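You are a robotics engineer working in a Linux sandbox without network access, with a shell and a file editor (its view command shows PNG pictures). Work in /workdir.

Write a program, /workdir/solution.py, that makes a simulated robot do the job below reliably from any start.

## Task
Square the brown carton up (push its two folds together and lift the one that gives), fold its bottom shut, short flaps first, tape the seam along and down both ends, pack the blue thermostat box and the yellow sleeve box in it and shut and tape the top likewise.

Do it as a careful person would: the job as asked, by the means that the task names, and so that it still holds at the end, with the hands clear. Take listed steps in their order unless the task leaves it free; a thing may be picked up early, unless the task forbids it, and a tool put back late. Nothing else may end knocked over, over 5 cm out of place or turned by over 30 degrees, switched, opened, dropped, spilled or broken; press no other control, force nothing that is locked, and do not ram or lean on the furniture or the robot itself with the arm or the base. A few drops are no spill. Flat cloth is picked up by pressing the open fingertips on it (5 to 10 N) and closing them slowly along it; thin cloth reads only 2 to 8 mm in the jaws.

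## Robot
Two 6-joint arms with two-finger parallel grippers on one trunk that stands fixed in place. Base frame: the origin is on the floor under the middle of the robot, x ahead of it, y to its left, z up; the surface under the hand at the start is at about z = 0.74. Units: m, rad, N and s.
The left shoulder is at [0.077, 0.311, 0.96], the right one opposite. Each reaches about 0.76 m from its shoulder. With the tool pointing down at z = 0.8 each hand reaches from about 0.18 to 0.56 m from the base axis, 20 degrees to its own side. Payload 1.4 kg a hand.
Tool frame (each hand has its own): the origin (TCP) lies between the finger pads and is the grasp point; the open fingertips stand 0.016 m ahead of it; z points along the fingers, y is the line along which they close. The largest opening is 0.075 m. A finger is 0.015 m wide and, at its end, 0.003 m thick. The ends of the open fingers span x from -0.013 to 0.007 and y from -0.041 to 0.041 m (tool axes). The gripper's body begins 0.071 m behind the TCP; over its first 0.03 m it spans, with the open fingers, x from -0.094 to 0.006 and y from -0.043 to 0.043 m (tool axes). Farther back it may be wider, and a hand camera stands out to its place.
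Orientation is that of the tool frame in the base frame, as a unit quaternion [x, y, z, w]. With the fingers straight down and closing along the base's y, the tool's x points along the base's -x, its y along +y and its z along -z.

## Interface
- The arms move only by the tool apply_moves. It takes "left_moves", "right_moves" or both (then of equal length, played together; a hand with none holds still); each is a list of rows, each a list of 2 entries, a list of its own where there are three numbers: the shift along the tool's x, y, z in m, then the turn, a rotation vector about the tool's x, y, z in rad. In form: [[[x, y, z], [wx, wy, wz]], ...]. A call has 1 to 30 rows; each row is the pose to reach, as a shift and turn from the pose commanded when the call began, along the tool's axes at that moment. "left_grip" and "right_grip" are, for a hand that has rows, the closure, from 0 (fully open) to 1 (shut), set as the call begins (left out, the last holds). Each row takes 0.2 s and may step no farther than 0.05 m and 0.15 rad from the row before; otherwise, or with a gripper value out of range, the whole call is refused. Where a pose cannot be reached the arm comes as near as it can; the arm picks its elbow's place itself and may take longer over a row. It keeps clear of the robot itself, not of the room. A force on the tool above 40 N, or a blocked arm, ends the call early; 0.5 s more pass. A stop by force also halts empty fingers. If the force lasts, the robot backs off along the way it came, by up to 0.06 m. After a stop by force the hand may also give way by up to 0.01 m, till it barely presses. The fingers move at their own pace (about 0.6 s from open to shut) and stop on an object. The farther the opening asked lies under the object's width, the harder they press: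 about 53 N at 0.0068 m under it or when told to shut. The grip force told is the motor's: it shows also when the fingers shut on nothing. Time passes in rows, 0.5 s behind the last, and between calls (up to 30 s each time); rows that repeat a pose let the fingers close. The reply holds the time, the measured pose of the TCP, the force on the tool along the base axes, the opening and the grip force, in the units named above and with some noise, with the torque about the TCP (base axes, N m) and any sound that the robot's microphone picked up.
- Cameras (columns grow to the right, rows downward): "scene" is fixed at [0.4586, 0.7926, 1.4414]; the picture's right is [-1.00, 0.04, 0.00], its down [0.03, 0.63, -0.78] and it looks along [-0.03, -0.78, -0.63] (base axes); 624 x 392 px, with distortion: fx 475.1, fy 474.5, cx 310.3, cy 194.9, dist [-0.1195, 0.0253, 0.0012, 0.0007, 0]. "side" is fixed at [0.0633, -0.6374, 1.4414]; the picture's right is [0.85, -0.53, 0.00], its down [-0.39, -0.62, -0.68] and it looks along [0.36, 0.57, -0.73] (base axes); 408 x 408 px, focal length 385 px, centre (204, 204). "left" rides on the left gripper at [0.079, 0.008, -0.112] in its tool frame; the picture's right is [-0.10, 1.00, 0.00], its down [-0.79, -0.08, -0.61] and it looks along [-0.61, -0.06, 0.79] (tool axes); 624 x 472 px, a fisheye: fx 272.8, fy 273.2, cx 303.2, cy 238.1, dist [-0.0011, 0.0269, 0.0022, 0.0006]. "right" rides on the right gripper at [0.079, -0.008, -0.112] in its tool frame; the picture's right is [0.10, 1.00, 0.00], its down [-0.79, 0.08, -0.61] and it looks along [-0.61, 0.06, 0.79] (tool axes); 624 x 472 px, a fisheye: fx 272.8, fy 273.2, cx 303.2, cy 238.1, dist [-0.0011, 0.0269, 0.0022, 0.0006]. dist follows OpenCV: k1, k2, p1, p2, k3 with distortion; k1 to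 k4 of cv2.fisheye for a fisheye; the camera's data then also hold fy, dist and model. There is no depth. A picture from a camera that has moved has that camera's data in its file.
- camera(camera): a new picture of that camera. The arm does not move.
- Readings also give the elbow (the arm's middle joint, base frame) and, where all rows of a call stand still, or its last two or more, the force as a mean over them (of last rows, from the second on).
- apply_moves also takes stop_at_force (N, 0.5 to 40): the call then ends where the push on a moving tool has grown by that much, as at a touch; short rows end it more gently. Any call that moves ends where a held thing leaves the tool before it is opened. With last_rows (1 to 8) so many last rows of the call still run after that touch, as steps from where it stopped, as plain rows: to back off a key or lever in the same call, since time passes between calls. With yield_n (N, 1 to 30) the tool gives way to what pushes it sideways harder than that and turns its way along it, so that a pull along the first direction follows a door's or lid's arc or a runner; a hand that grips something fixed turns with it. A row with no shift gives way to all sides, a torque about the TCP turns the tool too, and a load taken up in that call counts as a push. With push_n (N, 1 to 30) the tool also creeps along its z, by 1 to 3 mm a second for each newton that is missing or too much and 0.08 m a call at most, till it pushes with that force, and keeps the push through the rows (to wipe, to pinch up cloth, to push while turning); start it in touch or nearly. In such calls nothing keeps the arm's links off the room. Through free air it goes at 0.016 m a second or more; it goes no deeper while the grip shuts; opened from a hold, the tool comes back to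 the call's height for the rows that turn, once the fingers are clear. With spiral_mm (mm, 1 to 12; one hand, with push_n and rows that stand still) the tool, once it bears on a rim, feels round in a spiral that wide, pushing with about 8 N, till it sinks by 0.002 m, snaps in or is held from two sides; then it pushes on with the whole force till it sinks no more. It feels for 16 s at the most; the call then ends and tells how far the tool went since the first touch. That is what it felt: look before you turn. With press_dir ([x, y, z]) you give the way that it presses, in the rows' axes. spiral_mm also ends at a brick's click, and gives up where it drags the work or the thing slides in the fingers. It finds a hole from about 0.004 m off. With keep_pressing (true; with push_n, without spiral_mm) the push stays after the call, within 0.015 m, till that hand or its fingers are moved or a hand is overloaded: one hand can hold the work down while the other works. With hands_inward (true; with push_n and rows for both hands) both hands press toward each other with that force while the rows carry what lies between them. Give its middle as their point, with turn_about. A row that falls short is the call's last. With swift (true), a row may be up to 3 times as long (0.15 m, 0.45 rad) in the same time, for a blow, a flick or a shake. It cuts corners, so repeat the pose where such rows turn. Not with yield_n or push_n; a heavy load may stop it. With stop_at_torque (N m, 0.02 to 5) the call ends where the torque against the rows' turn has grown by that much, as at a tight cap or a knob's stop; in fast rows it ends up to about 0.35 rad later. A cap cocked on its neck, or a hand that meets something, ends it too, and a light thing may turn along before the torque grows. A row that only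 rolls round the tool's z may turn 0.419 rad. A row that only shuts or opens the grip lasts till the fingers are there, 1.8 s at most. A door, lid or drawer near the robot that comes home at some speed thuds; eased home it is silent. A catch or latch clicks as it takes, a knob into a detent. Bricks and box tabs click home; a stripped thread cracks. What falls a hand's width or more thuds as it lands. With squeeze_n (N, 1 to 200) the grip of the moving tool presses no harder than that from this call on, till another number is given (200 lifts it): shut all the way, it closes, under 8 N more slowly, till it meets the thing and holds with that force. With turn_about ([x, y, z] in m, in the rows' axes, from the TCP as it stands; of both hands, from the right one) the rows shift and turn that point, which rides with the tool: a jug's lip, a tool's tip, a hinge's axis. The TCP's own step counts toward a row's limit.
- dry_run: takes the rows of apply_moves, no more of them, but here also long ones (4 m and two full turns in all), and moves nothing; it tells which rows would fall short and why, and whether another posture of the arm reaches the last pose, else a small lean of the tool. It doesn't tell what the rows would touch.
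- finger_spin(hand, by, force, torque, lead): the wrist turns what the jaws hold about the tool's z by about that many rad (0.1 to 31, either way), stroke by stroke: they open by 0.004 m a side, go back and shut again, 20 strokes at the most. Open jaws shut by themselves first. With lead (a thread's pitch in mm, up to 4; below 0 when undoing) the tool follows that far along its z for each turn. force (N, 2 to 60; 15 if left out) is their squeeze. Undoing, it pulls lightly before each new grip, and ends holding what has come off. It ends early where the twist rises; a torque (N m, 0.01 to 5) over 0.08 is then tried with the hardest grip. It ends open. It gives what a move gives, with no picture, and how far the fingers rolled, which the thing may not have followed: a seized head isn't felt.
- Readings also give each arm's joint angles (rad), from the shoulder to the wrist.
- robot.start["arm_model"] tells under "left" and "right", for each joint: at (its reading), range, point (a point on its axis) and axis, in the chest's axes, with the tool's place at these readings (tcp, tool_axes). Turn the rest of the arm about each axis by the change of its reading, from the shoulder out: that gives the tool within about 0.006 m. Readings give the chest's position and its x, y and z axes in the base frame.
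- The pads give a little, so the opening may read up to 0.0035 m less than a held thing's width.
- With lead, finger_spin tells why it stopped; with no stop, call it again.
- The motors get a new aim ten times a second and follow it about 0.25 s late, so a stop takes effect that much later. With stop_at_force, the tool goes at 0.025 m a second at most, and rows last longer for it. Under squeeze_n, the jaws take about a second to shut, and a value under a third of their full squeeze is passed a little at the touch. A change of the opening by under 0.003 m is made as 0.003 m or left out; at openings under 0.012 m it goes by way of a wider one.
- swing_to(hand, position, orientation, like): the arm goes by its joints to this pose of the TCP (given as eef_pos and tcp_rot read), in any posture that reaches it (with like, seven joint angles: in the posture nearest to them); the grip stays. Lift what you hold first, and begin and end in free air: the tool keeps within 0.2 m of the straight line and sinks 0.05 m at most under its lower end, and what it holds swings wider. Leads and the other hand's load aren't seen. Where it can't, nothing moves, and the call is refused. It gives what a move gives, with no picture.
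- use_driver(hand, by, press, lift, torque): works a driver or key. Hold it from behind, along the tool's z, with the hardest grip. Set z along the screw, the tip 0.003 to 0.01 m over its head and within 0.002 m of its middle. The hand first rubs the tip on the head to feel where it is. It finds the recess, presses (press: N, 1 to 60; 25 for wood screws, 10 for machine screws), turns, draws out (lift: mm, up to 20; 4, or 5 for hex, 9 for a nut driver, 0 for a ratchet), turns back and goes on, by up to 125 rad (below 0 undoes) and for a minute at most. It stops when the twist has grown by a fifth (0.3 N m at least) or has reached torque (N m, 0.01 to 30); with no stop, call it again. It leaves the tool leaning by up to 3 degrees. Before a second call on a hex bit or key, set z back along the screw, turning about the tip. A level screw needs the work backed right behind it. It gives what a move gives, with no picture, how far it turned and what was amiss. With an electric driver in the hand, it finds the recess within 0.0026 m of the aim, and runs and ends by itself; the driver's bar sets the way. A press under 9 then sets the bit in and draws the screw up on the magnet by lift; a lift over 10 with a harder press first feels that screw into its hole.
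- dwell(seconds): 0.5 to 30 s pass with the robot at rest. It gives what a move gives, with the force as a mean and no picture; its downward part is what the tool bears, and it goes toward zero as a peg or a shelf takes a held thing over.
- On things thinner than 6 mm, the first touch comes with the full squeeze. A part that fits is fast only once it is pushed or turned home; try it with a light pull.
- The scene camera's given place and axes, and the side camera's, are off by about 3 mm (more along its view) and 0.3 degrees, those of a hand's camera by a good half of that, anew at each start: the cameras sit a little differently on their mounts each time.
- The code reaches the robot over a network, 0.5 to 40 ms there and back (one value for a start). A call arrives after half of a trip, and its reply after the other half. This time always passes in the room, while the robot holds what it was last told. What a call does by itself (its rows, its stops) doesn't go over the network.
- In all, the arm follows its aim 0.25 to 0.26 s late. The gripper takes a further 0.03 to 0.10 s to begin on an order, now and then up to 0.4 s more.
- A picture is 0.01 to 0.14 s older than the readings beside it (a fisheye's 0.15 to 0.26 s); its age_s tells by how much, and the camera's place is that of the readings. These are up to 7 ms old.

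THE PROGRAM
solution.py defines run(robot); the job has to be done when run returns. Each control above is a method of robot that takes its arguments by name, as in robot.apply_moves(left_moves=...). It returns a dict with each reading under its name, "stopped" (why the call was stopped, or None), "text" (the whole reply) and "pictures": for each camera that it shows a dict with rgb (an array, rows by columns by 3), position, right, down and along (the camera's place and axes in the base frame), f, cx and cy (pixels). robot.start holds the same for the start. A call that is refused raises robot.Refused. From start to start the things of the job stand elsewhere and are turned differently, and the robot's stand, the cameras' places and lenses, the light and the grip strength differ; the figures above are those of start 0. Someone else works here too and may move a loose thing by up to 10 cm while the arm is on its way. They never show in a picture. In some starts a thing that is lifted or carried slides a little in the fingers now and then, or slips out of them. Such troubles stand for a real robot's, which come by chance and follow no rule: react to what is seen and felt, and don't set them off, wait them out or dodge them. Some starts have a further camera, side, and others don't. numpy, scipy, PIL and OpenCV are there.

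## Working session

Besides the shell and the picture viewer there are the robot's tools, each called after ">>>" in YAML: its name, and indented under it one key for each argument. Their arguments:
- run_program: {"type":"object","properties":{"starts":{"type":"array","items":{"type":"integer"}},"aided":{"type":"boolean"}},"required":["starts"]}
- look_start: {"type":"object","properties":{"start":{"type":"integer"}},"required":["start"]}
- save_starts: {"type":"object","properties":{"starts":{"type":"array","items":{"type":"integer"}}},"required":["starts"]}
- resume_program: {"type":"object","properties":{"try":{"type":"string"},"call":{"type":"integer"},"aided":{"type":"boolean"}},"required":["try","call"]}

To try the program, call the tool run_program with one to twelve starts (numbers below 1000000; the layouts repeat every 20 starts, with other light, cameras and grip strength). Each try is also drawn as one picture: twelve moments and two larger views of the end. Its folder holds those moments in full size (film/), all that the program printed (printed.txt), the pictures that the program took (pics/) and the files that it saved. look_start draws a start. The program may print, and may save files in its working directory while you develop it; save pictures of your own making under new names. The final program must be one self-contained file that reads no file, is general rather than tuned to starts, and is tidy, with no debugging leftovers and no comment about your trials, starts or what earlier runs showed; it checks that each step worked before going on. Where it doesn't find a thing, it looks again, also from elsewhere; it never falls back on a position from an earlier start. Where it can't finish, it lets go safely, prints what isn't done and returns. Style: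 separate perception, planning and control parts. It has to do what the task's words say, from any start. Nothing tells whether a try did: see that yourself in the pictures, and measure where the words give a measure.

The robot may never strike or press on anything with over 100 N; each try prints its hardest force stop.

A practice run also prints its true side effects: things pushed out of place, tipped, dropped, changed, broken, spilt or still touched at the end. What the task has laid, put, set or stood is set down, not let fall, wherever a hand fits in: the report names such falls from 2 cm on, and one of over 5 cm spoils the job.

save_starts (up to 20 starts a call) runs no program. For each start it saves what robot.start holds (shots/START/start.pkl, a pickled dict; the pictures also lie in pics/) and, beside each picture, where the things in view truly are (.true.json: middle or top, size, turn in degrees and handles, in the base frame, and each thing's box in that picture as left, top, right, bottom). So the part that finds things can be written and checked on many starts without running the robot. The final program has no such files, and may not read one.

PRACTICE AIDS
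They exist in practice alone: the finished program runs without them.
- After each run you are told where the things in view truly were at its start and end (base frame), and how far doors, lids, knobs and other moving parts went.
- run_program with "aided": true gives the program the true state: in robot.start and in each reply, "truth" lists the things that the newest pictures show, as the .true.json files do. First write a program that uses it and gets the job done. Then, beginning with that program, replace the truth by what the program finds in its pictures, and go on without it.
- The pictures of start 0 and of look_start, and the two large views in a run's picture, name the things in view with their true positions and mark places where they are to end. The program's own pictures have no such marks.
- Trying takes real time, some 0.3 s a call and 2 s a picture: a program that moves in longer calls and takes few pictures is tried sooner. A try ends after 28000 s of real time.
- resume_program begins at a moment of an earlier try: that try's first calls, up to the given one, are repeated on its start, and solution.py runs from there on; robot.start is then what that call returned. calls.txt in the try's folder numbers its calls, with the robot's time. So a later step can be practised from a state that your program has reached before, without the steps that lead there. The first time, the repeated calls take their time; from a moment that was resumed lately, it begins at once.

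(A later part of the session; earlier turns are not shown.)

View /workdir/v/b.png

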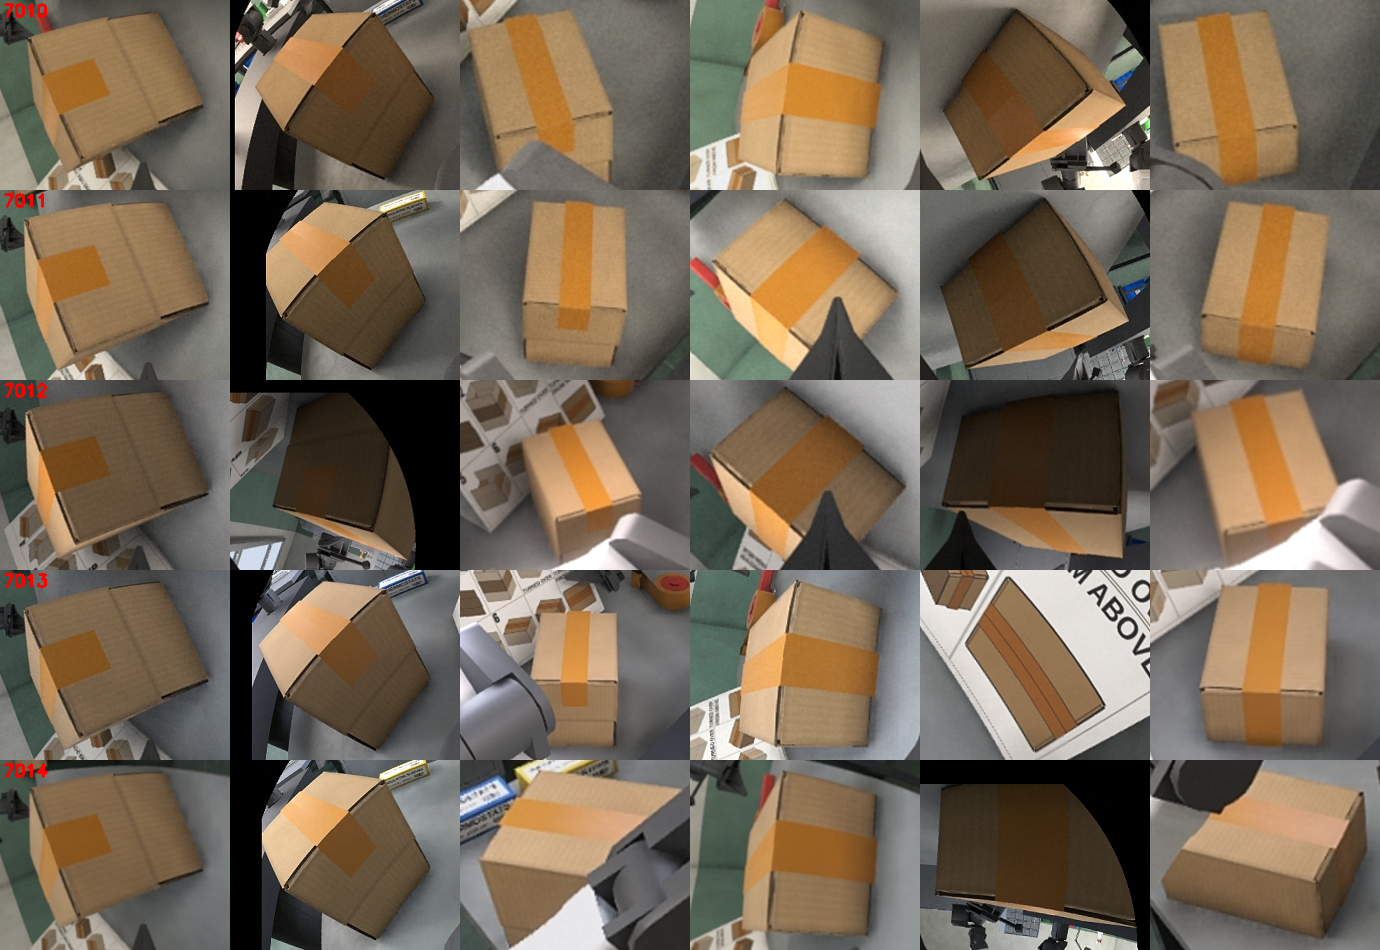

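View /workdir/v/c.png

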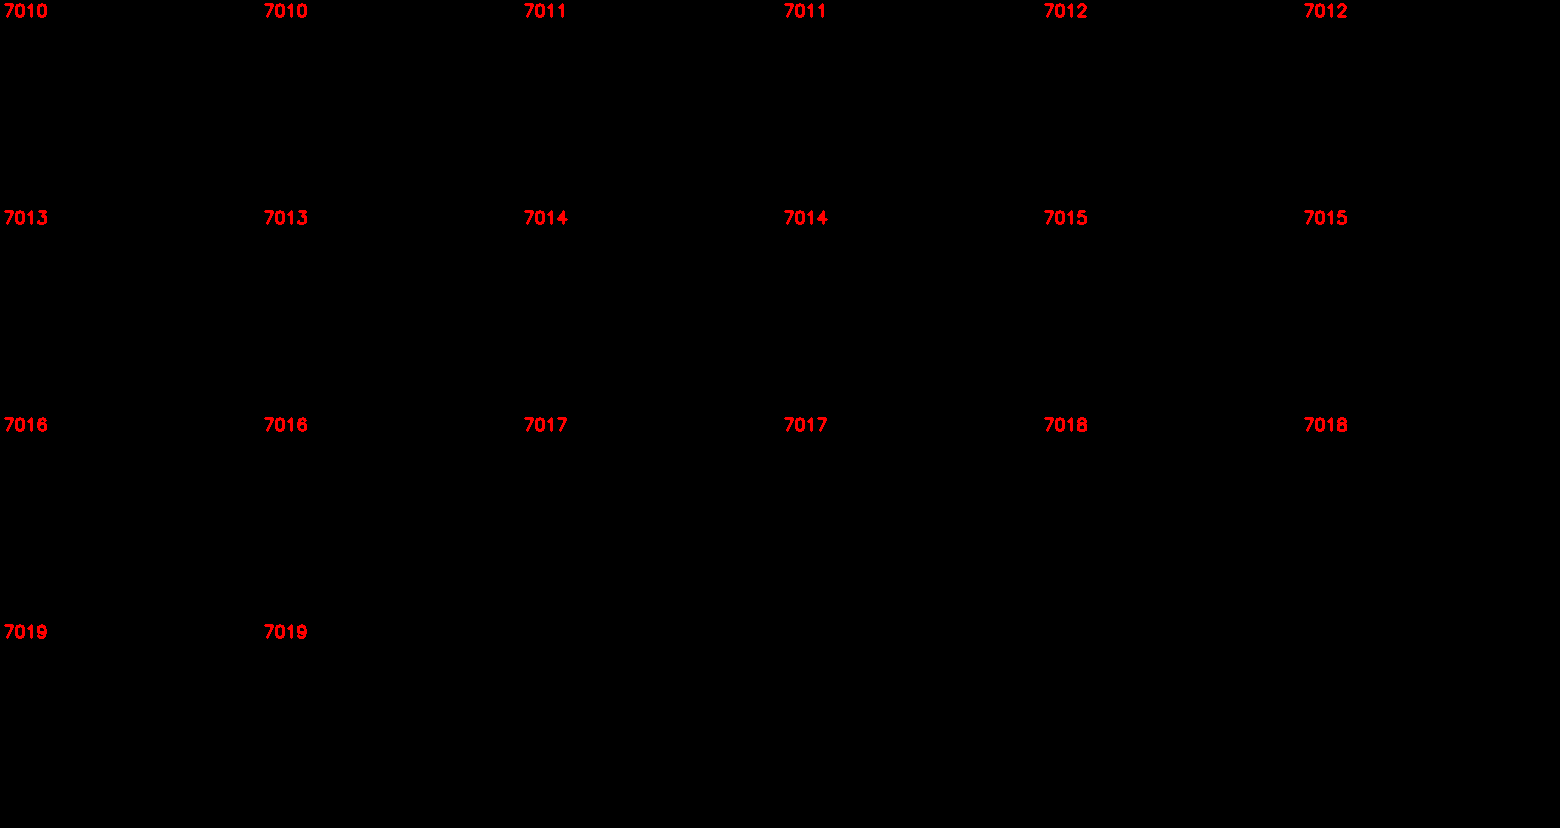

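```bash
cd /workdir && cat dev/ins | sed -n 3,30p; dev/ins runs/135_start70* | tail -3; cp v/a.png v/c.png; dev/ends runs/135_start70*; python3 - <<'EOF'
import cv2,numpy as np
a=cv2.imread('v/a.png'); b=cv2.imread('runs/135_start7013/pics/428_right.png'); print(a.shape)
h,w=a.shape[0]//3,a.shape[1]//4
a[-h:,-w:]=cv2.resize(b,(w,h)) if not a[-h:,-w:].any() else a[-h:,-w:]
cv2.imwrite('v/a.png',a)
EOF
```

```text
import sys, glob, os, json, cv2, numpy as np
ims = []
for d in sys.argv[1:]:
    P = sorted((int(os.path.basename(f).split('_')[0]), os.path.basename(f).split('_')[1][:-4], f) for f in glob.glob(d + '/pics/*.png'))
    hits = [c for a, b, c in zip(P, P[1:], P[2:]) if (a[1], b[1], c[1]) == ('right', 'left', 'left') and b[0] == a[0] + 1 and a[0] > 200]
    print(d, [h[0] for h in hits])
    for h in ([None, None] + hits)[-2:]:
        im = cv2.resize(cv2.imread(h[2])[90:400, 110:500], (260, 207), interpolation=cv2.INTER_AREA) if h else np.zeros((207, 260, 3), np.uint8)
        cv2.putText(im, d.split('start')[-1], (3, 16), 0, .55, (0, 0, 255), 2); ims.append(im)
ims += [ims[0] * 0] * (-len(ims) % 6)
cv2.imwrite('/workdir/v/a.png', np.vstack([np.hstack(ims[i:i + 6]) for i in range(0, len(ims), 6)]))
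runs/135_start7017 [386, 402]
runs/135_start7018 [301, 317]
runs/135_start7019 [310, 329]
(780, 1600, 3)
```

View /workdir/v/c.png

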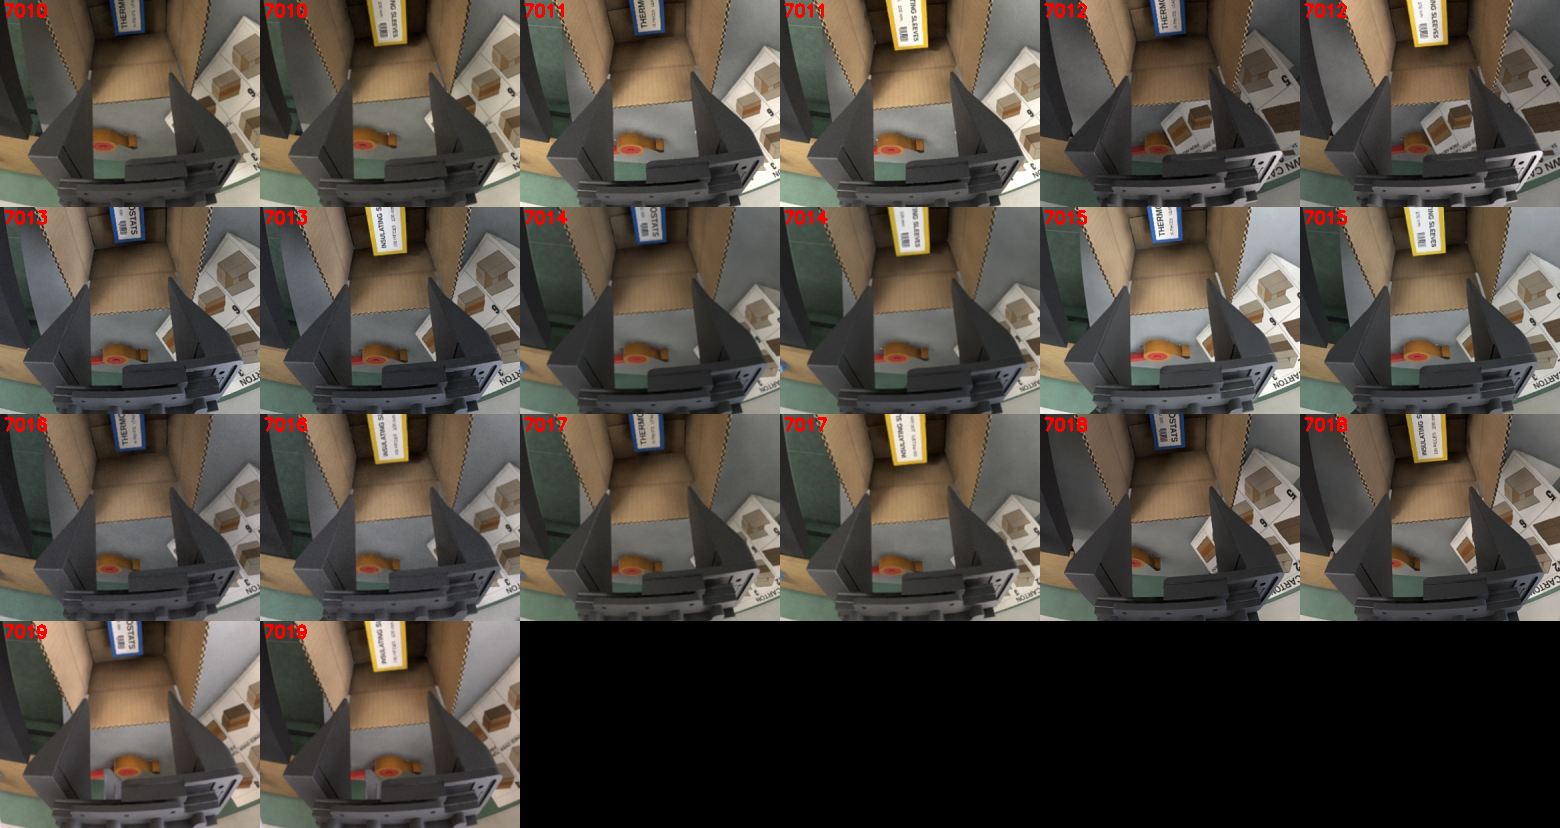

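View /workdir/v/a.png

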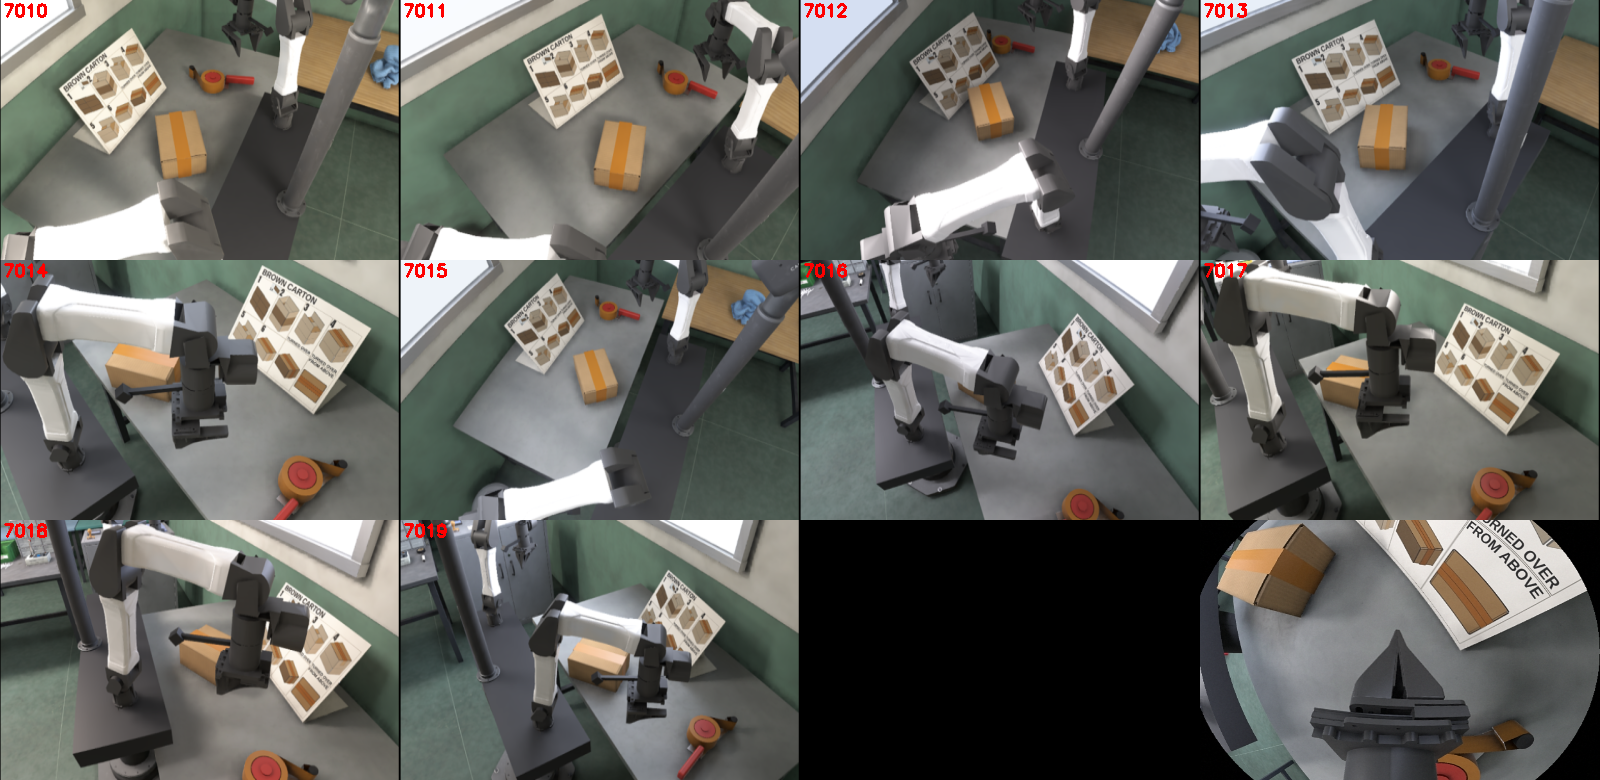

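>>> run_program:
  starts: [7020,7021,7022,7023,7024,7025,7026,7027,7028,7029]

```text
start 7020: the program ran to its end; ended at 791 s after 397 calls; force stops 0; side effects: none; picture: runs/136_start7020/film.png
truly, at the start (base frame, m): brown carton middle [0.388, -0.127, 0.742], turned -91.0 degrees; blue thermostat box middle [0.464, 0.097, 0.76], turned -64.0 degrees; brown carton inside top [0.344, -0.127, 0.818], turned -91.0 degrees; yellow sleeve box middle [0.576, 0.274, 0.76], turned 14.0 degrees; brown carton left bottom flap middle [0.304, -0.096, 0.748], turned to 0.0 degrees (shut 90.0, open 0.0); brown carton front bottom flap middle [0.3, -0.126, 0.742], turned to 0.0 degrees (shut 90.0, open 0.0); brown carton left wall middle [0.389, -0.097, 0.748], turned to 2.0 degrees (shut 90.0, open 0.0); brown carton back bottom flap middle [0.298, -0.276, 0.751], turned to 0.0 degrees (shut 90.0, open 0.0); brown carton left top flap middle [0.474, -0.098, 0.748], turned to 0.0 degrees (shut 90.0, open 0.0); brown carton back wall middle [0.387, -0.277, 0.751], turned to 178.0 degrees (shut 90.0, open 0.0); brown carton front top flap middle [0.477, -0.128, 0.742], turned to 0.0 degrees (shut 90.0, open 0.0); brown carton back top flap middle [0.476, -0.278, 0.751], turned to 0.0 degrees (shut 90.0, open 0.0)
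truly, at the end (base frame, m): brown carton middle [0.452, -0.062, 0.792], turned -57.0 degrees; red tape gun middle [0.496, -0.592, 0.769], turned 22.0 degrees; brown carton right top flap middle [0.426, -0.162, 0.839], turned to 90.0 degrees (shut 90.0, open 0.0); brown carton back wall middle [0.324, -0.147, 0.792], turned to 90.4 degrees (shut 90.0, open 0.0); brown carton right wall middle [0.447, -0.194, 0.792], turned to 89.6 degrees (shut 90.0, open 0.0); brown carton back top flap middle [0.356, -0.126, 0.843], turned to 90.3 degrees (shut 90.0, open 0.0); brown carton back bottom flap middle [0.356, -0.126, 0.742], turned to 90.0 degrees (shut 90.0, open 0.0); brown carton front top flap middle [0.42, -0.083, 0.843], turned to 90.3 degrees (shut 90.0, open 0.0)
truly, parts that move: brown carton left bottom flap turns from 90 (shut) to 0 (open) degrees: 0 at the start, 0 to 98.8 on the way, 89.7 at the end; brown carton front bottom flap turns from 90 (shut) to 0 (open) degrees: 0 at the start, -1.5 to 90.3 on the way, 90 at the end; brown carton left wall turns from 90 (shut) to 0 (open) degrees: 2 at the start, 2 to 130.4 on the way, 89.6 at the end; brown carton back bottom flap turns from 90 (shut) to 0 (open) degrees: 0 at the start, -23.3 to 90.3 on the way, 90 at the end; brown carton left top flap turns from 90 (shut) to 0 (open) degrees: 0 at the start, 0 to 97.7 on the way, 90 at the end; brown carton back wall turns from 90 (shut) to 0 (open) degrees: 178 at the start, 49.6 to 178 on the way, 90.4 at the end; brown carton front top flap turns from 90 (shut) to 0 (open) degrees: 0 at the start, -20.6 to 90.3 on the way, 90.3 at the end; brown carton back top flap turns from 90 (shut) to 0 (open) degrees: 0 at the start, 0 to 90.3 on the way, 90.3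 at the end
Trying again: the yellow sleeve box is not between the fingers.

start 7021: the program ran to its end; ended at 783 s after 406 calls; force stops 0; side effects: none; picture: runs/136_start7021/film.png
truly, at the start (base frame, m): brown carton middle [0.388, -0.181, 0.742], turned -112.0 degrees; blue thermostat box middle [0.28, 0.009, 0.76], turned 9.0 degrees; brown carton inside top [0.347, -0.165, 0.818], turned -112.0 degrees; yellow sleeve box middle [0.542, 0.053, 0.76], turned -23.0 degrees; brown carton back wall middle [0.333, -0.32, 0.751], turned to 178.0 degrees (shut 90.0, open 0.0); brown carton right wall middle [0.322, -0.349, 0.744], turned to 2.0 degrees (shut 90.0, open 0.0); brown carton back top flap middle [0.415, -0.353, 0.751], turned to 0.0 degrees (shut 90.0, open 0.0); brown carton back bottom flap middle [0.25, -0.288, 0.751], turned to 0.0 degrees (shut 90.0, open 0.0); brown carton right top flap middle [0.401, -0.38, 0.744], turned to -0.0 degrees (shut 90.0, open 0.0); brown carton right bottom flap middle [0.243, -0.317, 0.744], turned to -0.0 degrees (shut 90.0, open 0.0); brown carton left wall middle [0.399, -0.153, 0.748], turned to 2.0 degrees (shut 90.0, open 0.0); brown carton front top flap middle [0.471, -0.214, 0.742], turned to 0.0 degrees (shut 90.0, open 0.0); brown carton front bottom flap middle [0.306, -0.148, 0.742], turned to 0.0 degrees (shut 90.0, open 0.0); brown carton left top flap middle [0.478, -0.184, 0.748], turned to 0.0 degrees (shut 90.0, open 0.0); brown carton left bottom flap middle [0.32, -0.122, 0.748], turned to 0.0 degrees (shut 90.0, open 0.0); leaflet middle [0.713, -0.307, 0.873], turned -95.0 degrees
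truly, at the end (base frame, m): brown carton middle [0.453, -0.06, 0.792], turned -57.0 degrees; red tape gun middle [0.436, -0.621, 0.769], turned 0.0 degrees; brown carton right top flap middle [0.426, -0.16, 0.839], turned to 90.0 degrees (shut 90.0, open 0.0); brown carton back wall middle [0.325, -0.145, 0.792], turned to 90.4 degrees (shut 90.0, open 0.0); brown carton back top flap middle [0.357, -0.124, 0.843], turned to 90.3 degrees (shut 90.0, open 0.0); brown carton right wall middle [0.447, -0.192, 0.792], turned to 89.6 degrees (shut 90.0, open 0.0); brown carton back bottom flap middle [0.357, -0.124, 0.742], turned to 90.0 degrees (shut 90.0, open 0.0); brown carton front top flap middle [0.421, -0.081, 0.843], turned to 90.3 degrees (shut 90.0, open 0.0)
truly, parts that move: brown carton back wall turns from 90 (shut) to 0 (open) degrees: 178 at the start, 48.5 to 178 on the way, 90.4 at the end; brown carton right wall turns from 90 (shut) to 0 (open) degrees: 2 at the start, 2 to 131.5 on the way, 89.6 at the end; brown carton back top flap turns from 90 (shut) to 0 (open) degrees: 0 at the start, 0 to 90.3 on the way, 90.3 at the end; brown carton back bottom flap turns from 90 (shut) to 0 (open) degrees: 0 at the start, -22.1 to 90.3 on the way, 90 at the end; brown carton right top flap turns from 90 (shut) to 0 (open) degrees: -0 at the start, -0 to 95.8 on the way, 90 at the end; brown carton right bottom flap turns from 90 (shut) to 0 (open) degrees: -0 at the start, -0 to 96.8 on the way, 89.7 at the end; brown carton left wall turns from 90 (shut) to 0 (open) degrees: 2 at the start, 2 to 131.5 on the way, 89.6 at the end; brown carton front top flap turns from 90 (shut) to 0 (open) degrees: 0 at the start, -19.8 to 90.3 on the way, 90.3 at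 the end

start 7022: the program ran to its end; ended at 794 s after 398 calls; force stops 0; side effects: none; picture: runs/136_start7022/film.png
truly, at the start (base frame, m): brown carton middle [0.476, -0.274, 0.742], turned -94.0 degrees; blue thermostat box middle [0.399, -0.067, 0.76], turned 34.0 degrees; brown carton inside top [0.432, -0.271, 0.818], turned -94.0 degrees; yellow sleeve box middle [0.58, 0.017, 0.76], turned 80.0 degrees; brown carton left bottom flap middle [0.393, -0.239, 0.748], turned to 0.0 degrees (shut 90.0, open 0.0); brown carton front bottom flap middle [0.387, -0.268, 0.742], turned to 0.0 degrees (shut 90.0, open 0.0); brown carton left wall middle [0.478, -0.244, 0.748], turned to 2.0 degrees (shut 90.0, open 0.0); brown carton back bottom flap middle [0.378, -0.418, 0.751], turned to 0.0 degrees (shut 90.0, open 0.0); brown carton back wall middle [0.466, -0.424, 0.751], turned to 178.0 degrees (shut 90.0, open 0.0); brown carton left top flap middle [0.563, -0.249, 0.748], turned to 0.0 degrees (shut 90.0, open 0.0); brown carton front top flap middle [0.565, -0.28, 0.742], turned to 0.0 degrees (shut 90.0, open 0.0); brown carton back top flap middle [0.555, -0.429, 0.751], turned to 0.0 degrees (shut 90.0, open 0.0)
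truly, at the end (base frame, m): brown carton middle [0.452, -0.08, 0.792], turned -57.0 degrees; brown carton right top flap middle [0.425, -0.18, 0.839], turned to 90.0 degrees (shut 90.0, open 0.0); brown carton back top flap middle [0.355, -0.144, 0.843], turned to 90.3 degrees (shut 90.0, open 0.0); brown carton back wall middle [0.323, -0.165, 0.792], turned to 90.4 degrees (shut 90.0, open 0.0); brown carton right wall middle [0.446, -0.212, 0.792], turned to 89.6 degrees (shut 90.0, open 0.0); red tape gun middle [0.49, -0.681, 0.769], turned 14.0 degrees; brown carton back bottom flap middle [0.355, -0.144, 0.742], turned to 90.0 degrees (shut 90.0, open 0.0); brown carton front top flap middle [0.42, -0.101, 0.843], turned to 90.3 degrees (shut 90.0, open 0.0); brown carton left top flap middle [0.35, -0.065, 0.839], turned to 90.0 degrees (shut 90.0, open 0.0)
truly, parts that move: brown carton left bottom flap turns from 90 (shut) to 0 (open) degrees: 0 at the start, 0 to 104.1 on the way, 89.7 at the end; brown carton front bottom flap turns from 90 (shut) to 0 (open) degrees: 0 at the start, -1.3 to 90.1 on the way, 90 at the end; brown carton left wall turns from 90 (shut) to 0 (open) degrees: 2 at the start, 2 to 133.1 on the way, 89.6 at the end; brown carton back bottom flap turns from 90 (shut) to 0 (open) degrees: 0 at the start, -23 to 90.3 on the way, 90 at the end; brown carton back wall turns from 90 (shut) to 0 (open) degrees: 178 at the start, 46.9 to 178 on the way, 90.4 at the end; brown carton left top flap turns from 90 (shut) to 0 (open) degrees: 0 at the start, 0 to 98.3 on the way, 90 at the end; brown carton front top flap turns from 90 (shut) to 0 (open) degrees: 0 at the start, -19.8 to 90.3 on the way, 90.3 at the end; brown carton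 back top flap turns from 90 (shut) to 0 (open) degrees: 0 at the start, 0 to 90.3 on the way, 90.3 at the end

start 7023: the program ran to its end; ended at 966 s after 494 calls; force stops 0; side effects: none; picture: runs/136_start7023/film.png
truly, at the start (base frame, m): brown carton middle [0.402, -0.27, 0.742], turned -87.0 degrees; blue thermostat box middle [0.558, -0.058, 0.76], turned -14.0 degrees; brown carton inside top [0.358, -0.273, 0.818], turned -87.0 degrees; yellow sleeve box middle [0.393, -0.032, 0.76], turned 112.0 degrees; brown carton back bottom flap middle [0.322, -0.425, 0.751], turned to 0.0 degrees (shut 90.0, open 0.0); brown carton front bottom flap middle [0.314, -0.275, 0.742], turned to 0.0 degrees (shut 90.0, open 0.0); brown carton left bottom flap middle [0.316, -0.245, 0.748], turned to 0.0 degrees (shut 90.0, open 0.0); brown carton back wall middle [0.411, -0.42, 0.751], turned to 178.0 degrees (shut 90.0, open 0.0); brown carton left wall middle [0.401, -0.24, 0.748], turned to 2.0 degrees (shut 90.0, open 0.0); brown carton back top flap middle [0.5, -0.415, 0.751], turned to 0.0 degrees (shut 90.0, open 0.0); brown carton front top flap middle [0.491, -0.265, 0.742], turned to 0.0 degrees (shut 90.0, open 0.0); brown carton left top flap middle [0.486, -0.235, 0.748], turned to 0.0 degrees (shut 90.0, open 0.0)
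truly, at the end (base frame, m): brown carton middle [0.445, -0.056, 0.792], turned -55.0 degrees; brown carton right top flap middle [0.422, -0.157, 0.839], turned to 90.0 degrees (shut 90.0, open 0.0); brown carton back wall middle [0.32, -0.145, 0.792], turned to 90.4 degrees (shut 90.0, open 0.0); brown carton back top flap middle [0.351, -0.123, 0.843], turned to 90.3 degrees (shut 90.0, open 0.0); brown carton right wall middle [0.444, -0.188, 0.792], turned to 89.6 degrees (shut 90.0, open 0.0); red tape gun middle [0.5, -0.716, 0.769], turned 0.0 degrees; brown carton back bottom flap middle [0.351, -0.123, 0.742], turned to 90.0 degrees (shut 90.0, open 0.0); brown carton front top flap middle [0.414, -0.078, 0.843], turned to 90.3 degrees (shut 90.0, open 0.0)
truly, parts that move: brown carton back bottom flap turns from 90 (shut) to 0 (open) degrees: 0 at the start, -23.6 to 90.3 on the way, 90 at the end; brown carton front bottom flap turns from 90 (shut) to 0 (open) degrees: 0 at the start, -1.1 to 90.3 on the way, 90 at the end; brown carton left bottom flap turns from 90 (shut) to 0 (open) degrees: 0 at the start, 0 to 102.9 on the way, 89.7 at the end; brown carton back wall turns from 90 (shut) to 0 (open) degrees: 178 at the start, 48.6 to 178 on the way, 90.4 at the end; brown carton left wall turns from 90 (shut) to 0 (open) degrees: 2 at the start, 2 to 131.4 on the way, 89.6 at the end; brown carton back top flap turns from 90 (shut) to 0 (open) degrees: 0 at the start, -0.6 to 90.3 on the way, 90.3 at the end; brown carton front top flap turns from 90 (shut) to 0 (open) degrees: 0 at the start, -24.7 to 90.3 on the way, 90.3 at the end; brown carton left top flap turns from 90 (shut) to 0 (open) degrees: 0 at the start, 0 to 98.3 on the way,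 90 at the end
Trying again: the tape does not stick all along.

start 7024: the program ran to its end; ended at 791 s after 411 calls; force stops 0; side effects: none; picture: runs/136_start7024/film.png
truly, at the start (base frame, m): brown carton middle [0.314, -0.172, 0.742], turned -84.0 degrees; blue thermostat box middle [0.305, 0.028, 0.76], turned -161.0 degrees; brown carton inside top [0.27, -0.177, 0.818], turned -84.0 degrees; yellow sleeve box middle [0.371, 0.174, 0.76], turned 172.0 degrees; brown carton back wall middle [0.33, -0.321, 0.751], turned to 178.0 degrees (shut 90.0, open 0.0); brown carton left wall middle [0.311, -0.142, 0.748], turned to 2.0 degrees (shut 90.0, open 0.0); brown carton back bottom flap middle [0.241, -0.33, 0.751], turned to 0.0 degrees (shut 90.0, open 0.0); brown carton right wall middle [0.333, -0.351, 0.744], turned to 2.0 degrees (shut 90.0, open 0.0); brown carton front bottom flap middle [0.226, -0.181, 0.742], turned to 0.0 degrees (shut 90.0, open 0.0); brown carton back top flap middle [0.418, -0.312, 0.751], turned to 0.0 degrees (shut 90.0, open 0.0); brown carton left bottom flap middle [0.227, -0.151, 0.748], turned to 0.0 degrees (shut 90.0, open 0.0); brown carton front top flap middle [0.403, -0.163, 0.742], turned to 0.0 degrees (shut 90.0, open 0.0); brown carton right bottom flap middle [0.248, -0.36, 0.744], turned to -0.0 degrees (shut 90.0, open 0.0); brown carton left top flap middle [0.396, -0.133, 0.748], turned to 0.0 degrees (shut 90.0, open 0.0); brown carton right top flap middle [0.417, -0.342, 0.744], turned to -0.0 degrees (shut 90.0, open 0.0); leaflet middle [0.586, -0.114, 0.873], turned -89.0 degrees
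truly, at the end (base frame, m): brown carton middle [0.414, -0.098, 0.792], turned -55.0 degrees; red tape gun middle [0.369, -0.588, 0.769], turned -12.0 degrees; brown carton right top flap middle [0.39, -0.198, 0.839], turned to 90.0 degrees (shut 90.0, open 0.0); brown carton back top flap middle [0.319, -0.164, 0.843], turned to 90.3 degrees (shut 90.0, open 0.0); brown carton right wall middle [0.412, -0.23, 0.792], turned to 89.5 degrees (shut 90.0, open 0.0); brown carton back wall middle [0.288, -0.186, 0.792], turned to 90.5 degrees (shut 90.0, open 0.0); brown carton front top flap middle [0.382, -0.119, 0.843], turned to 90.3 degrees (shut 90.0, open 0.0); brown carton back bottom flap middle [0.319, -0.164, 0.742], turned to 90.0 degrees (shut 90.0, open 0.0); brown carton left top flap middle [0.312, -0.085, 0.839], turned to 90.0 degrees (shut 90.0, open 0.0)
truly, parts that move: brown carton back wall turns from 90 (shut) to 0 (open) degrees: 178 at the start, 48.3 to 178 on the way, 90.5 at the end; brown carton left wall turns from 90 (shut) to 0 (open) degrees: 2 at the start, 2 to 131.7 on the way, 89.5 at the end; brown carton back bottom flap turns from 90 (shut) to 0 (open) degrees: 0 at the start, -40.5 to 90.2 on the way, 90 at the end; brown carton right wall turns from 90 (shut) to 0 (open) degrees: 2 at the start, 2 to 131.7 on the way, 89.5 at the end; brown carton front bottom flap turns from 90 (shut) to 0 (open) degrees: 0 at the start, -1.2 to 90.3 on the way, 90 at the end; brown carton back top flap turns from 90 (shut) to 0 (open) degrees: 0 at the start, 0 to 90.3 on the way, 90.3 at the end; brown carton left bottom flap turns from 90 (shut) to 0 (open) degrees: 0 at the start, 0 to 100.4 on the way, 89.7 at the end; brown carton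 front top flap turns from 90 (shut) to 0 (open) degrees: 0 at the start, -15.4 to 90.3 on the way, 90.3 at the end

start 7025: the program ran to its end; ended at 760 s after 383 calls; force stops 0; side effects: none; picture: runs/136_start7025/film.png
truly, at the start (base frame, m): brown carton middle [0.305, -0.254, 0.742], turned -86.0 degrees; blue thermostat box middle [0.45, -0.064, 0.76], turned 109.0 degrees; brown carton inside top [0.261, -0.257, 0.818], turned -86.0 degrees; yellow sleeve box middle [0.444, 0.124, 0.76], turned 3.0 degrees; brown carton back top flap middle [0.405, -0.397, 0.751], turned to 0.0 degrees (shut 90.0, open 0.0); brown carton back wall middle [0.316, -0.403, 0.751], turned to 178.0 degrees (shut 90.0, open 0.0); brown carton right top flap middle [0.403, -0.427, 0.744], turned to -0.0 degrees (shut 90.0, open 0.0); brown carton right wall middle [0.318, -0.433, 0.744], turned to 2.0 degrees (shut 90.0, open 0.0); brown carton front top flap middle [0.394, -0.247, 0.742], turned to 0.0 degrees (shut 90.0, open 0.0); brown carton left top flap middle [0.388, -0.217, 0.748], turned to 0.0 degrees (shut 90.0, open 0.0); brown carton left wall middle [0.303, -0.224, 0.748], turned to 2.0 degrees (shut 90.0, open 0.0); brown carton back bottom flap middle [0.228, -0.41, 0.751], turned to 0.0 degrees (shut 90.0, open 0.0); brown carton right bottom flap middle [0.234, -0.439, 0.744], turned to -0.0 degrees (shut 90.0, open 0.0); brown carton front bottom flap middle [0.217, -0.26, 0.742], turned to 0.0 degrees (shut 90.0, open 0.0); brown carton left bottom flap middle [0.218, -0.23, 0.748], turned to 0.0 degrees (shut 90.0, open 0.0); leaflet middle [0.653, -0.277, 0.873], turned -96.0 degrees
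truly, at the end (base frame, m): brown carton middle [0.46, -0.061, 0.792], turned -58.0 degrees; red tape gun middle [0.373, -0.629, 0.769], turned 20.0 degrees; brown carton right top flap middle [0.432, -0.16, 0.839], turned to 89.7 degrees (shut 90.0, open 0.0); brown carton right wall middle [0.452, -0.192, 0.792], turned to 89.6 degrees (shut 90.0, open 0.0); brown carton back wall middle [0.33, -0.143, 0.792], turned to 90.4 degrees (shut 90.0, open 0.0); brown carton back top flap middle [0.363, -0.123, 0.843], turned to 90.0 degrees (shut 90.0, open 0.0); brown carton back bottom flap middle [0.363, -0.123, 0.742], turned to 90.0 degrees (shut 90.0, open 0.0); brown carton front top flap middle [0.428, -0.081, 0.843], turned to 90.0 degrees (shut 90.0, open 0.0)
truly, parts that move: brown carton back top flap turns from 90 (shut) to 0 (open) degrees: 0 at the start, -0.4 to 90 on the way, 90 at the end; brown carton back wall turns from 90 (shut) to 0 (open) degrees: 178 at the start, 49.1 to 178 on the way, 90.4 at the end; brown carton right top flap turns from 90 (shut) to 0 (open) degrees: -0 at the start, -0 to 94.3 on the way, 89.7 at the end; brown carton right wall turns from 90 (shut) to 0 (open) degrees: 2 at the start, 2 to 130.9 on the way, 89.6 at the end; brown carton front top flap turns from 90 (shut) to 0 (open) degrees: 0 at the start, -0.4 to 90 on the way, 90 at the end; brown carton left top flap turns from 90 (shut) to 0 (open) degrees: 0 at the start, 0 to 97.8 on the way, 89.7 at the end; brown carton left wall turns from 90 (shut) to 0 (open) degrees: 2 at the start, 2 to 130.9 on the way, 89.6 at the end; brown carton back bottom flap turns from 90 (shut) to 0 (open) degrees: 0 at the start, -21.4 to 90.3 on the way, 90 at the end

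start 7026: the program ran to its end; ended at 806 s after 407 calls; force stops 0; side effects: none; picture: runs/136_start7026/film.png
truly, at the start (base frame, m): brown carton middle [0.445, -0.155, 0.742], turned -90.0 degrees; blue thermostat box middle [0.519, 0.013, 0.76], turned -16.0 degrees; brown carton inside top [0.4, -0.155, 0.818], turned -90.0 degrees; yellow sleeve box middle [0.487, 0.176, 0.76], turned 1.0 degrees; brown carton left bottom flap middle [0.36, -0.125, 0.748], turned to 0.0 degrees (shut 90.0, open 0.0); brown carton front bottom flap middle [0.356, -0.155, 0.742], turned to 0.0 degrees (shut 90.0, open 0.0); brown carton left wall middle [0.445, -0.125, 0.748], turned to 2.0 degrees (shut 90.0, open 0.0); brown carton back bottom flap middle [0.356, -0.305, 0.751], turned to 0.0 degrees (shut 90.0, open 0.0); brown carton back wall middle [0.445, -0.305, 0.751], turned to 178.0 degrees (shut 90.0, open 0.0); brown carton left top flap middle [0.53, -0.125, 0.748], turned to 0.0 degrees (shut 90.0, open 0.0); brown carton front top flap middle [0.534, -0.155, 0.742], turned to 0.0 degrees (shut 90.0, open 0.0); brown carton back top flap middle [0.534, -0.305, 0.751], turned to 0.0 degrees (shut 90.0, open 0.0)
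truly, at the end (base frame, m): brown carton middle [0.452, -0.06, 0.792], turned -56.0 degrees; red tape gun middle [0.481, -0.594, 0.769], turned 10.0 degrees; brown carton right top flap middle [0.426, -0.16, 0.839], turned to 89.9 degrees (shut 90.0, open 0.0); brown carton back wall middle [0.324, -0.145, 0.792], turned to 90.4 degrees (shut 90.0, open 0.0); brown carton back top flap middle [0.356, -0.124, 0.843], turned to 90.2 degrees (shut 90.0, open 0.0); brown carton right wall middle [0.447, -0.192, 0.792], turned to 89.6 degrees (shut 90.0, open 0.0); brown carton back bottom flap middle [0.356, -0.124, 0.742], turned to 90.0 degrees (shut 90.0, open 0.0); brown carton front top flap middle [0.42, -0.081, 0.843], turned to 90.2 degrees (shut 90.0, open 0.0)
truly, parts that move: brown carton left bottom flap turns from 90 (shut) to 0 (open) degrees: 0 at the start, 0 to 102.6 on the way, 89.7 at the end; brown carton front bottom flap turns from 90 (shut) to 0 (open) degrees: 0 at the start, -1 to 90.3 on the way, 90 at the end; brown carton left wall turns from 90 (shut) to 0 (open) degrees: 2 at the start, 2 to 132.7 on the way, 89.6 at the end; brown carton back bottom flap turns from 90 (shut) to 0 (open) degrees: 0 at the start, -21.7 to 90.3 on the way, 90 at the end; brown carton back wall turns from 90 (shut) to 0 (open) degrees: 178 at the start, 47.2 to 178 on the way, 90.4 at the end; brown carton left top flap turns from 90 (shut) to 0 (open) degrees: 0 at the start, 0 to 98.1 on the way, 89.9 at the end; brown carton front top flap turns from 90 (shut) to 0 (open) degrees: 0 at the start, -16.4 to 90.2 on the way, 90.2 at the end; brown carton back top flap turns from 90 (shut) to 0 (open) degrees: 0 at the start, 0 to 90.2 on the way, 90.2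 at the end

start 7027: the program ran to its end; ended at 827 s after 423 calls; force stops 0; side effects: none; picture: runs/136_start7027/film.png
truly, at the start (base frame, m): brown carton middle [0.381, -0.248, 0.742], turned -60.0 degrees; blue thermostat box middle [0.63, -0.067, 0.76], turned -34.0 degrees; brown carton inside top [0.342, -0.271, 0.818], turned -60.0 degrees; yellow sleeve box middle [0.441, -0.027, 0.76], turned 6.0 degrees; brown carton front bottom flap middle [0.304, -0.293, 0.742], turned to 0.0 degrees (shut 90.0, open 0.0); brown carton left bottom flap middle [0.292, -0.265, 0.748], turned to 0.0 degrees (shut 90.0, open 0.0); brown carton back bottom flap middle [0.379, -0.423, 0.751], turned to 0.0 degrees (shut 90.0, open 0.0); brown carton left wall middle [0.365, -0.222, 0.748], turned to 2.0 degrees (shut 90.0, open 0.0); brown carton back wall middle [0.456, -0.378, 0.751], turned to 178.0 degrees (shut 90.0, open 0.0); brown carton left top flap middle [0.439, -0.18, 0.748], turned to 0.0 degrees (shut 90.0, open 0.0); brown carton front top flap middle [0.457, -0.204, 0.742], turned to 0.0 degrees (shut 90.0, open 0.0); brown carton back top flap middle [0.533, -0.334, 0.751], turned to 0.0 degrees (shut 90.0, open 0.0); red tape gun middle [0.529, -0.684, 0.769], turned 30.0 degrees
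truly, at the end (base frame, m): brown carton middle [0.445, -0.055, 0.792], turned -54.0 degrees; brown carton right top flap middle [0.423, -0.156, 0.839], turned to 90.0 degrees (shut 90.0, open 0.0); brown carton back wall middle [0.321, -0.146, 0.792], turned to 90.4 degrees (shut 90.0, open 0.0); brown carton back top flap middle [0.352, -0.123, 0.843], turned to 90.3 degrees (shut 90.0, open 0.0); brown carton right wall middle [0.445, -0.187, 0.792], turned to 89.6 degrees (shut 90.0, open 0.0); red tape gun middle [0.511, -0.667, 0.769], turned 20.0 degrees; brown carton back bottom flap middle [0.352, -0.123, 0.742], turned to 90.0 degrees (shut 90.0, open 0.0); brown carton front top flap middle [0.414, -0.077, 0.843], turned to 90.3 degrees (shut 90.0, open 0.0)
truly, parts that move: brown carton front bottom flap turns from 90 (shut) to 0 (open) degrees: 0 at the start, -1.5 to 90.3 on the way, 90 at the end; brown carton left bottom flap turns from 90 (shut) to 0 (open) degrees: 0 at the start, 0 to 100.4 on the way, 89.7 at the end; brown carton back bottom flap turns from 90 (shut) to 0 (open) degrees: 0 at the start, -23.4 to 90.3 on the way, 90 at the end; brown carton left wall turns from 90 (shut) to 0 (open) degrees: 2 at the start, 2 to 131.6 on the way, 89.6 at the end; brown carton back wall turns from 90 (shut) to 0 (open) degrees: 178 at the start, 48.4 to 178 on the way, 90.4 at the end; brown carton left top flap turns from 90 (shut) to 0 (open) degrees: 0 at the start, 0 to 97.8 on the way, 90 at the end; brown carton front top flap turns from 90 (shut) to 0 (open) degrees: 0 at the start, -26.2 to 90.3 on the way, 90.3 at the end; brown carton back top flap turns from 90 (shut) to 0 (open) degrees: 0 at the start, 0 to 90.3 on the way, 90.3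 at the end

start 7028: the program ran to its end; ended at 834 s after 430 calls; force stops 0; side effects: none; picture: runs/136_start7028/film.png
truly, at the start (base frame, m): brown carton middle [0.483, -0.261, 0.742], turned -85.0 degrees; blue thermostat box middle [0.458, -0.029, 0.76], turned -123.0 degrees; brown carton inside top [0.438, -0.265, 0.818], turned -85.0 degrees; yellow sleeve box middle [0.642, -0.093, 0.76], turned -179.0 degrees; brown carton front bottom flap middle [0.394, -0.268, 0.742], turned to 0.0 degrees (shut 90.0, open 0.0); brown carton left bottom flap middle [0.396, -0.238, 0.748], turned to 0.0 degrees (shut 90.0, open 0.0); brown carton back bottom flap middle [0.406, -0.418, 0.751], turned to 0.0 degrees (shut 90.0, open 0.0); brown carton left wall middle [0.48, -0.231, 0.748], turned to 2.0 degrees (shut 90.0, open 0.0); brown carton back wall middle [0.495, -0.411, 0.751], turned to 178.0 degrees (shut 90.0, open 0.0); brown carton left top flap middle [0.565, -0.225, 0.748], turned to 0.0 degrees (shut 90.0, open 0.0); brown carton front top flap middle [0.571, -0.254, 0.742], turned to 0.0 degrees (shut 90.0, open 0.0); brown carton back top flap middle [0.583, -0.404, 0.751], turned to 0.0 degrees (shut 90.0, open 0.0); red tape gun middle [0.532, -0.645, 0.769], turned -11.0 degrees
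truly, at the end (base frame, m): brown carton middle [0.453, -0.08, 0.792], turned -56.0 degrees; brown carton right top flap middle [0.428, -0.18, 0.839], turned to 90.0 degrees (shut 90.0, open 0.0); brown carton back top flap middle [0.358, -0.144, 0.843], turned to 90.3 degrees (shut 90.0, open 0.0); brown carton back wall middle [0.326, -0.166, 0.792], turned to 90.4 degrees (shut 90.0, open 0.0); brown carton right wall middle [0.449, -0.212, 0.792], turned to 89.6 degrees (shut 90.0, open 0.0); red tape gun middle [0.535, -0.644, 0.769], turned -10.0 degrees; brown carton back bottom flap middle [0.358, -0.144, 0.742], turned to 90.0 degrees (shut 90.0, open 0.0); brown carton front top flap middle [0.422, -0.101, 0.843], turned to 90.3 degrees (shut 90.0, open 0.0); brown carton left top flap middle [0.352, -0.065, 0.839], turned to 90.0 degrees (shut 90.0, open 0.0)
truly, parts that move: brown carton front bottom flap turns from 90 (shut) to 0 (open) degrees: 0 at the start, 0 to 90.3 on the way, 90 at the end; brown carton left bottom flap turns from 90 (shut) to 0 (open) degrees: 0 at the start, 0 to 104.3 on the way, 89.7 at the end; brown carton back bottom flap turns from 90 (shut) to 0 (open) degrees: 0 at the start, -24.7 to 90.3 on the way, 90 at the end; brown carton left wall turns from 90 (shut) to 0 (open) degrees: 2 at the start, 2 to 134 on the way, 89.6 at the end; brown carton back wall turns from 90 (shut) to 0 (open) degrees: 178 at the start, 46 to 178 on the way, 90.4 at the end; brown carton left top flap turns from 90 (shut) to 0 (open) degrees: 0 at the start, 0 to 98.2 on the way, 90 at the end; brown carton front top flap turns from 90 (shut) to 0 (open) degrees: 0 at the start, -21 to 90.3 on the way, 90.3 at the end; brown carton back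 top flap turns from 90 (shut) to 0 (open) degrees: 0 at the start, 0 to 90.3 on the way, 90.3 at the end
Trying again: a move stopped: stopped in row 26 (right hand): the held thing left the tool; the commanded pose is now the measured one.

start 7029: the program ran to its end; ended at 791 s after 408 calls; force stops 0; side effects: none; picture: runs/136_start7029/film.png
truly, at the start (base frame, m): blue thermostat box middle [0.429, 0.009, 0.76], turned -180.0 degrees; brown carton inside top [0.4, -0.155, 0.818], turned -90.0 degrees; yellow sleeve box middle [0.477, 0.167, 0.76], turned 83.0 degrees; brown carton back bottom flap middle [0.356, -0.305, 0.751], turned to 0.0 degrees (shut 90.0, open 0.0); brown carton back wall middle [0.445, -0.305, 0.751], turned to 178.0 degrees (shut 90.0, open 0.0); brown carton front bottom flap middle [0.356, -0.155, 0.742], turned to 0.0 degrees (shut 90.0, open 0.0); brown carton left bottom flap middle [0.36, -0.125, 0.748], turned to 0.0 degrees (shut 90.0, open 0.0); brown carton left wall middle [0.445, -0.125, 0.748], turned to 2.0 degrees (shut 90.0, open 0.0); brown carton back top flap middle [0.534, -0.305, 0.751], turned to 0.0 degrees (shut 90.0, open 0.0); brown carton front top flap middle [0.534, -0.155, 0.742], turned to 0.0 degrees (shut 90.0, open 0.0); brown carton left top flap middle [0.53, -0.125, 0.748], turned to 0.0 degrees (shut 90.0, open 0.0); red tape gun middle [0.484, -0.591, 0.769], turned 10.0 degrees
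truly, at the end (base frame, m): brown carton middle [0.451, -0.078, 0.792], turned -57.0 degrees; red tape gun middle [0.483, -0.596, 0.769], turned 10.0 degrees; brown carton right top flap middle [0.425, -0.179, 0.839], turned to 90.0 degrees (shut 90.0, open 0.0); brown carton back top flap middle [0.355, -0.143, 0.843], turned to 90.3 degrees (shut 90.0, open 0.0); brown carton back wall middle [0.323, -0.164, 0.792], turned to 90.4 degrees (shut 90.0, open 0.0); brown carton right wall middle [0.446, -0.21, 0.792], turned to 89.6 degrees (shut 90.0, open 0.0); brown carton back bottom flap middle [0.355, -0.143, 0.742], turned to 90.0 degrees (shut 90.0, open 0.0); brown carton front top flap middle [0.419, -0.099, 0.843], turned to 90.3 degrees (shut 90.0, open 0.0); brown carton left top flap middle [0.35, -0.064, 0.839], turned to 90.0 degrees (shut 90.0, open 0.0)
truly, parts that move: brown carton back bottom flap turns from 90 (shut) to 0 (open) degrees: 0 at the start, -24 to 90.3 on the way, 90 at the end; brown carton back wall turns from 90 (shut) to 0 (open) degrees: 178 at the start, 47.7 to 178 on the way, 90.4 at the end; brown carton front bottom flap turns from 90 (shut) to 0 (open) degrees: 0 at the start, -1.5 to 90.3 on the way, 90 at the end; brown carton left bottom flap turns from 90 (shut) to 0 (open) degrees: 0 at the start, 0 to 102.2 on the way, 89.7 at the end; brown carton left wall turns from 90 (shut) to 0 (open) degrees: 2 at the start, 2 to 132.3 on the way, 89.6 at the end; brown carton back top flap turns from 90 (shut) to 0 (open) degrees: 0 at the start, 0 to 90.3 on the way, 90.3 at the end; brown carton front top flap turns from 90 (shut) to 0 (open) degrees: 0 at the start, -25.3 to 90.3 on the way, 90.3 at the end; brown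 carton left top flap turns from 90 (shut) to 0 (open) degrees: 0 at the start, 0 to 98 on the way, 90 at the end
```

```bash
cd /workdir && dev/tp 136_start7020 136_start7021 136_start7022 136_start7023 136_start7024 && cp v/a.png v/b.png; cat > dev/pp <<'EOF'
#!/usr/bin/env python3
# pp RUN A B [cams] -> v/a.png
import sys,glob,cv2,numpy as np,os
run,a,b=sys.argv[1],int(sys.argv[2]),int(sys.argv[3]); cams=sys.argv[4:] or ['left','right','scene']
F=[f for k,f in sorted((int(os.path.basename(f).split('_')[0]),f) for f in glob.glob(f'/workdir/runs/{run}/pics/*.png')) if a<=k<=b and any(c in f.split('/')[-1] for c in cams)]
ims=[cv2.putText(cv2.resize(cv2.imread(f),(500,378)),f.split('/')[-1],(3,16),0,.55,(0,255,255),2) for f in F]
ims+=[ims[0]*0]*(-len(ims)%3)
cv2.imwrite('/workdir/v/a.png',np.vstack([np.hstack(ims[i:i+3]) for i in range(0,len(ims),3)]))
EOF
chmod +x dev/pp
```

```text
/workdir/runs/136_start7020 [265, 418]
/workdir/runs/136_start7021 [263, 416]
/workdir/runs/136_start7022 [270, 423]
/workdir/runs/136_start7023 [263, 269, 275, 289, 295, 301, 354, 506]
/workdir/runs/136_start7024 [262, 415, 422]
```

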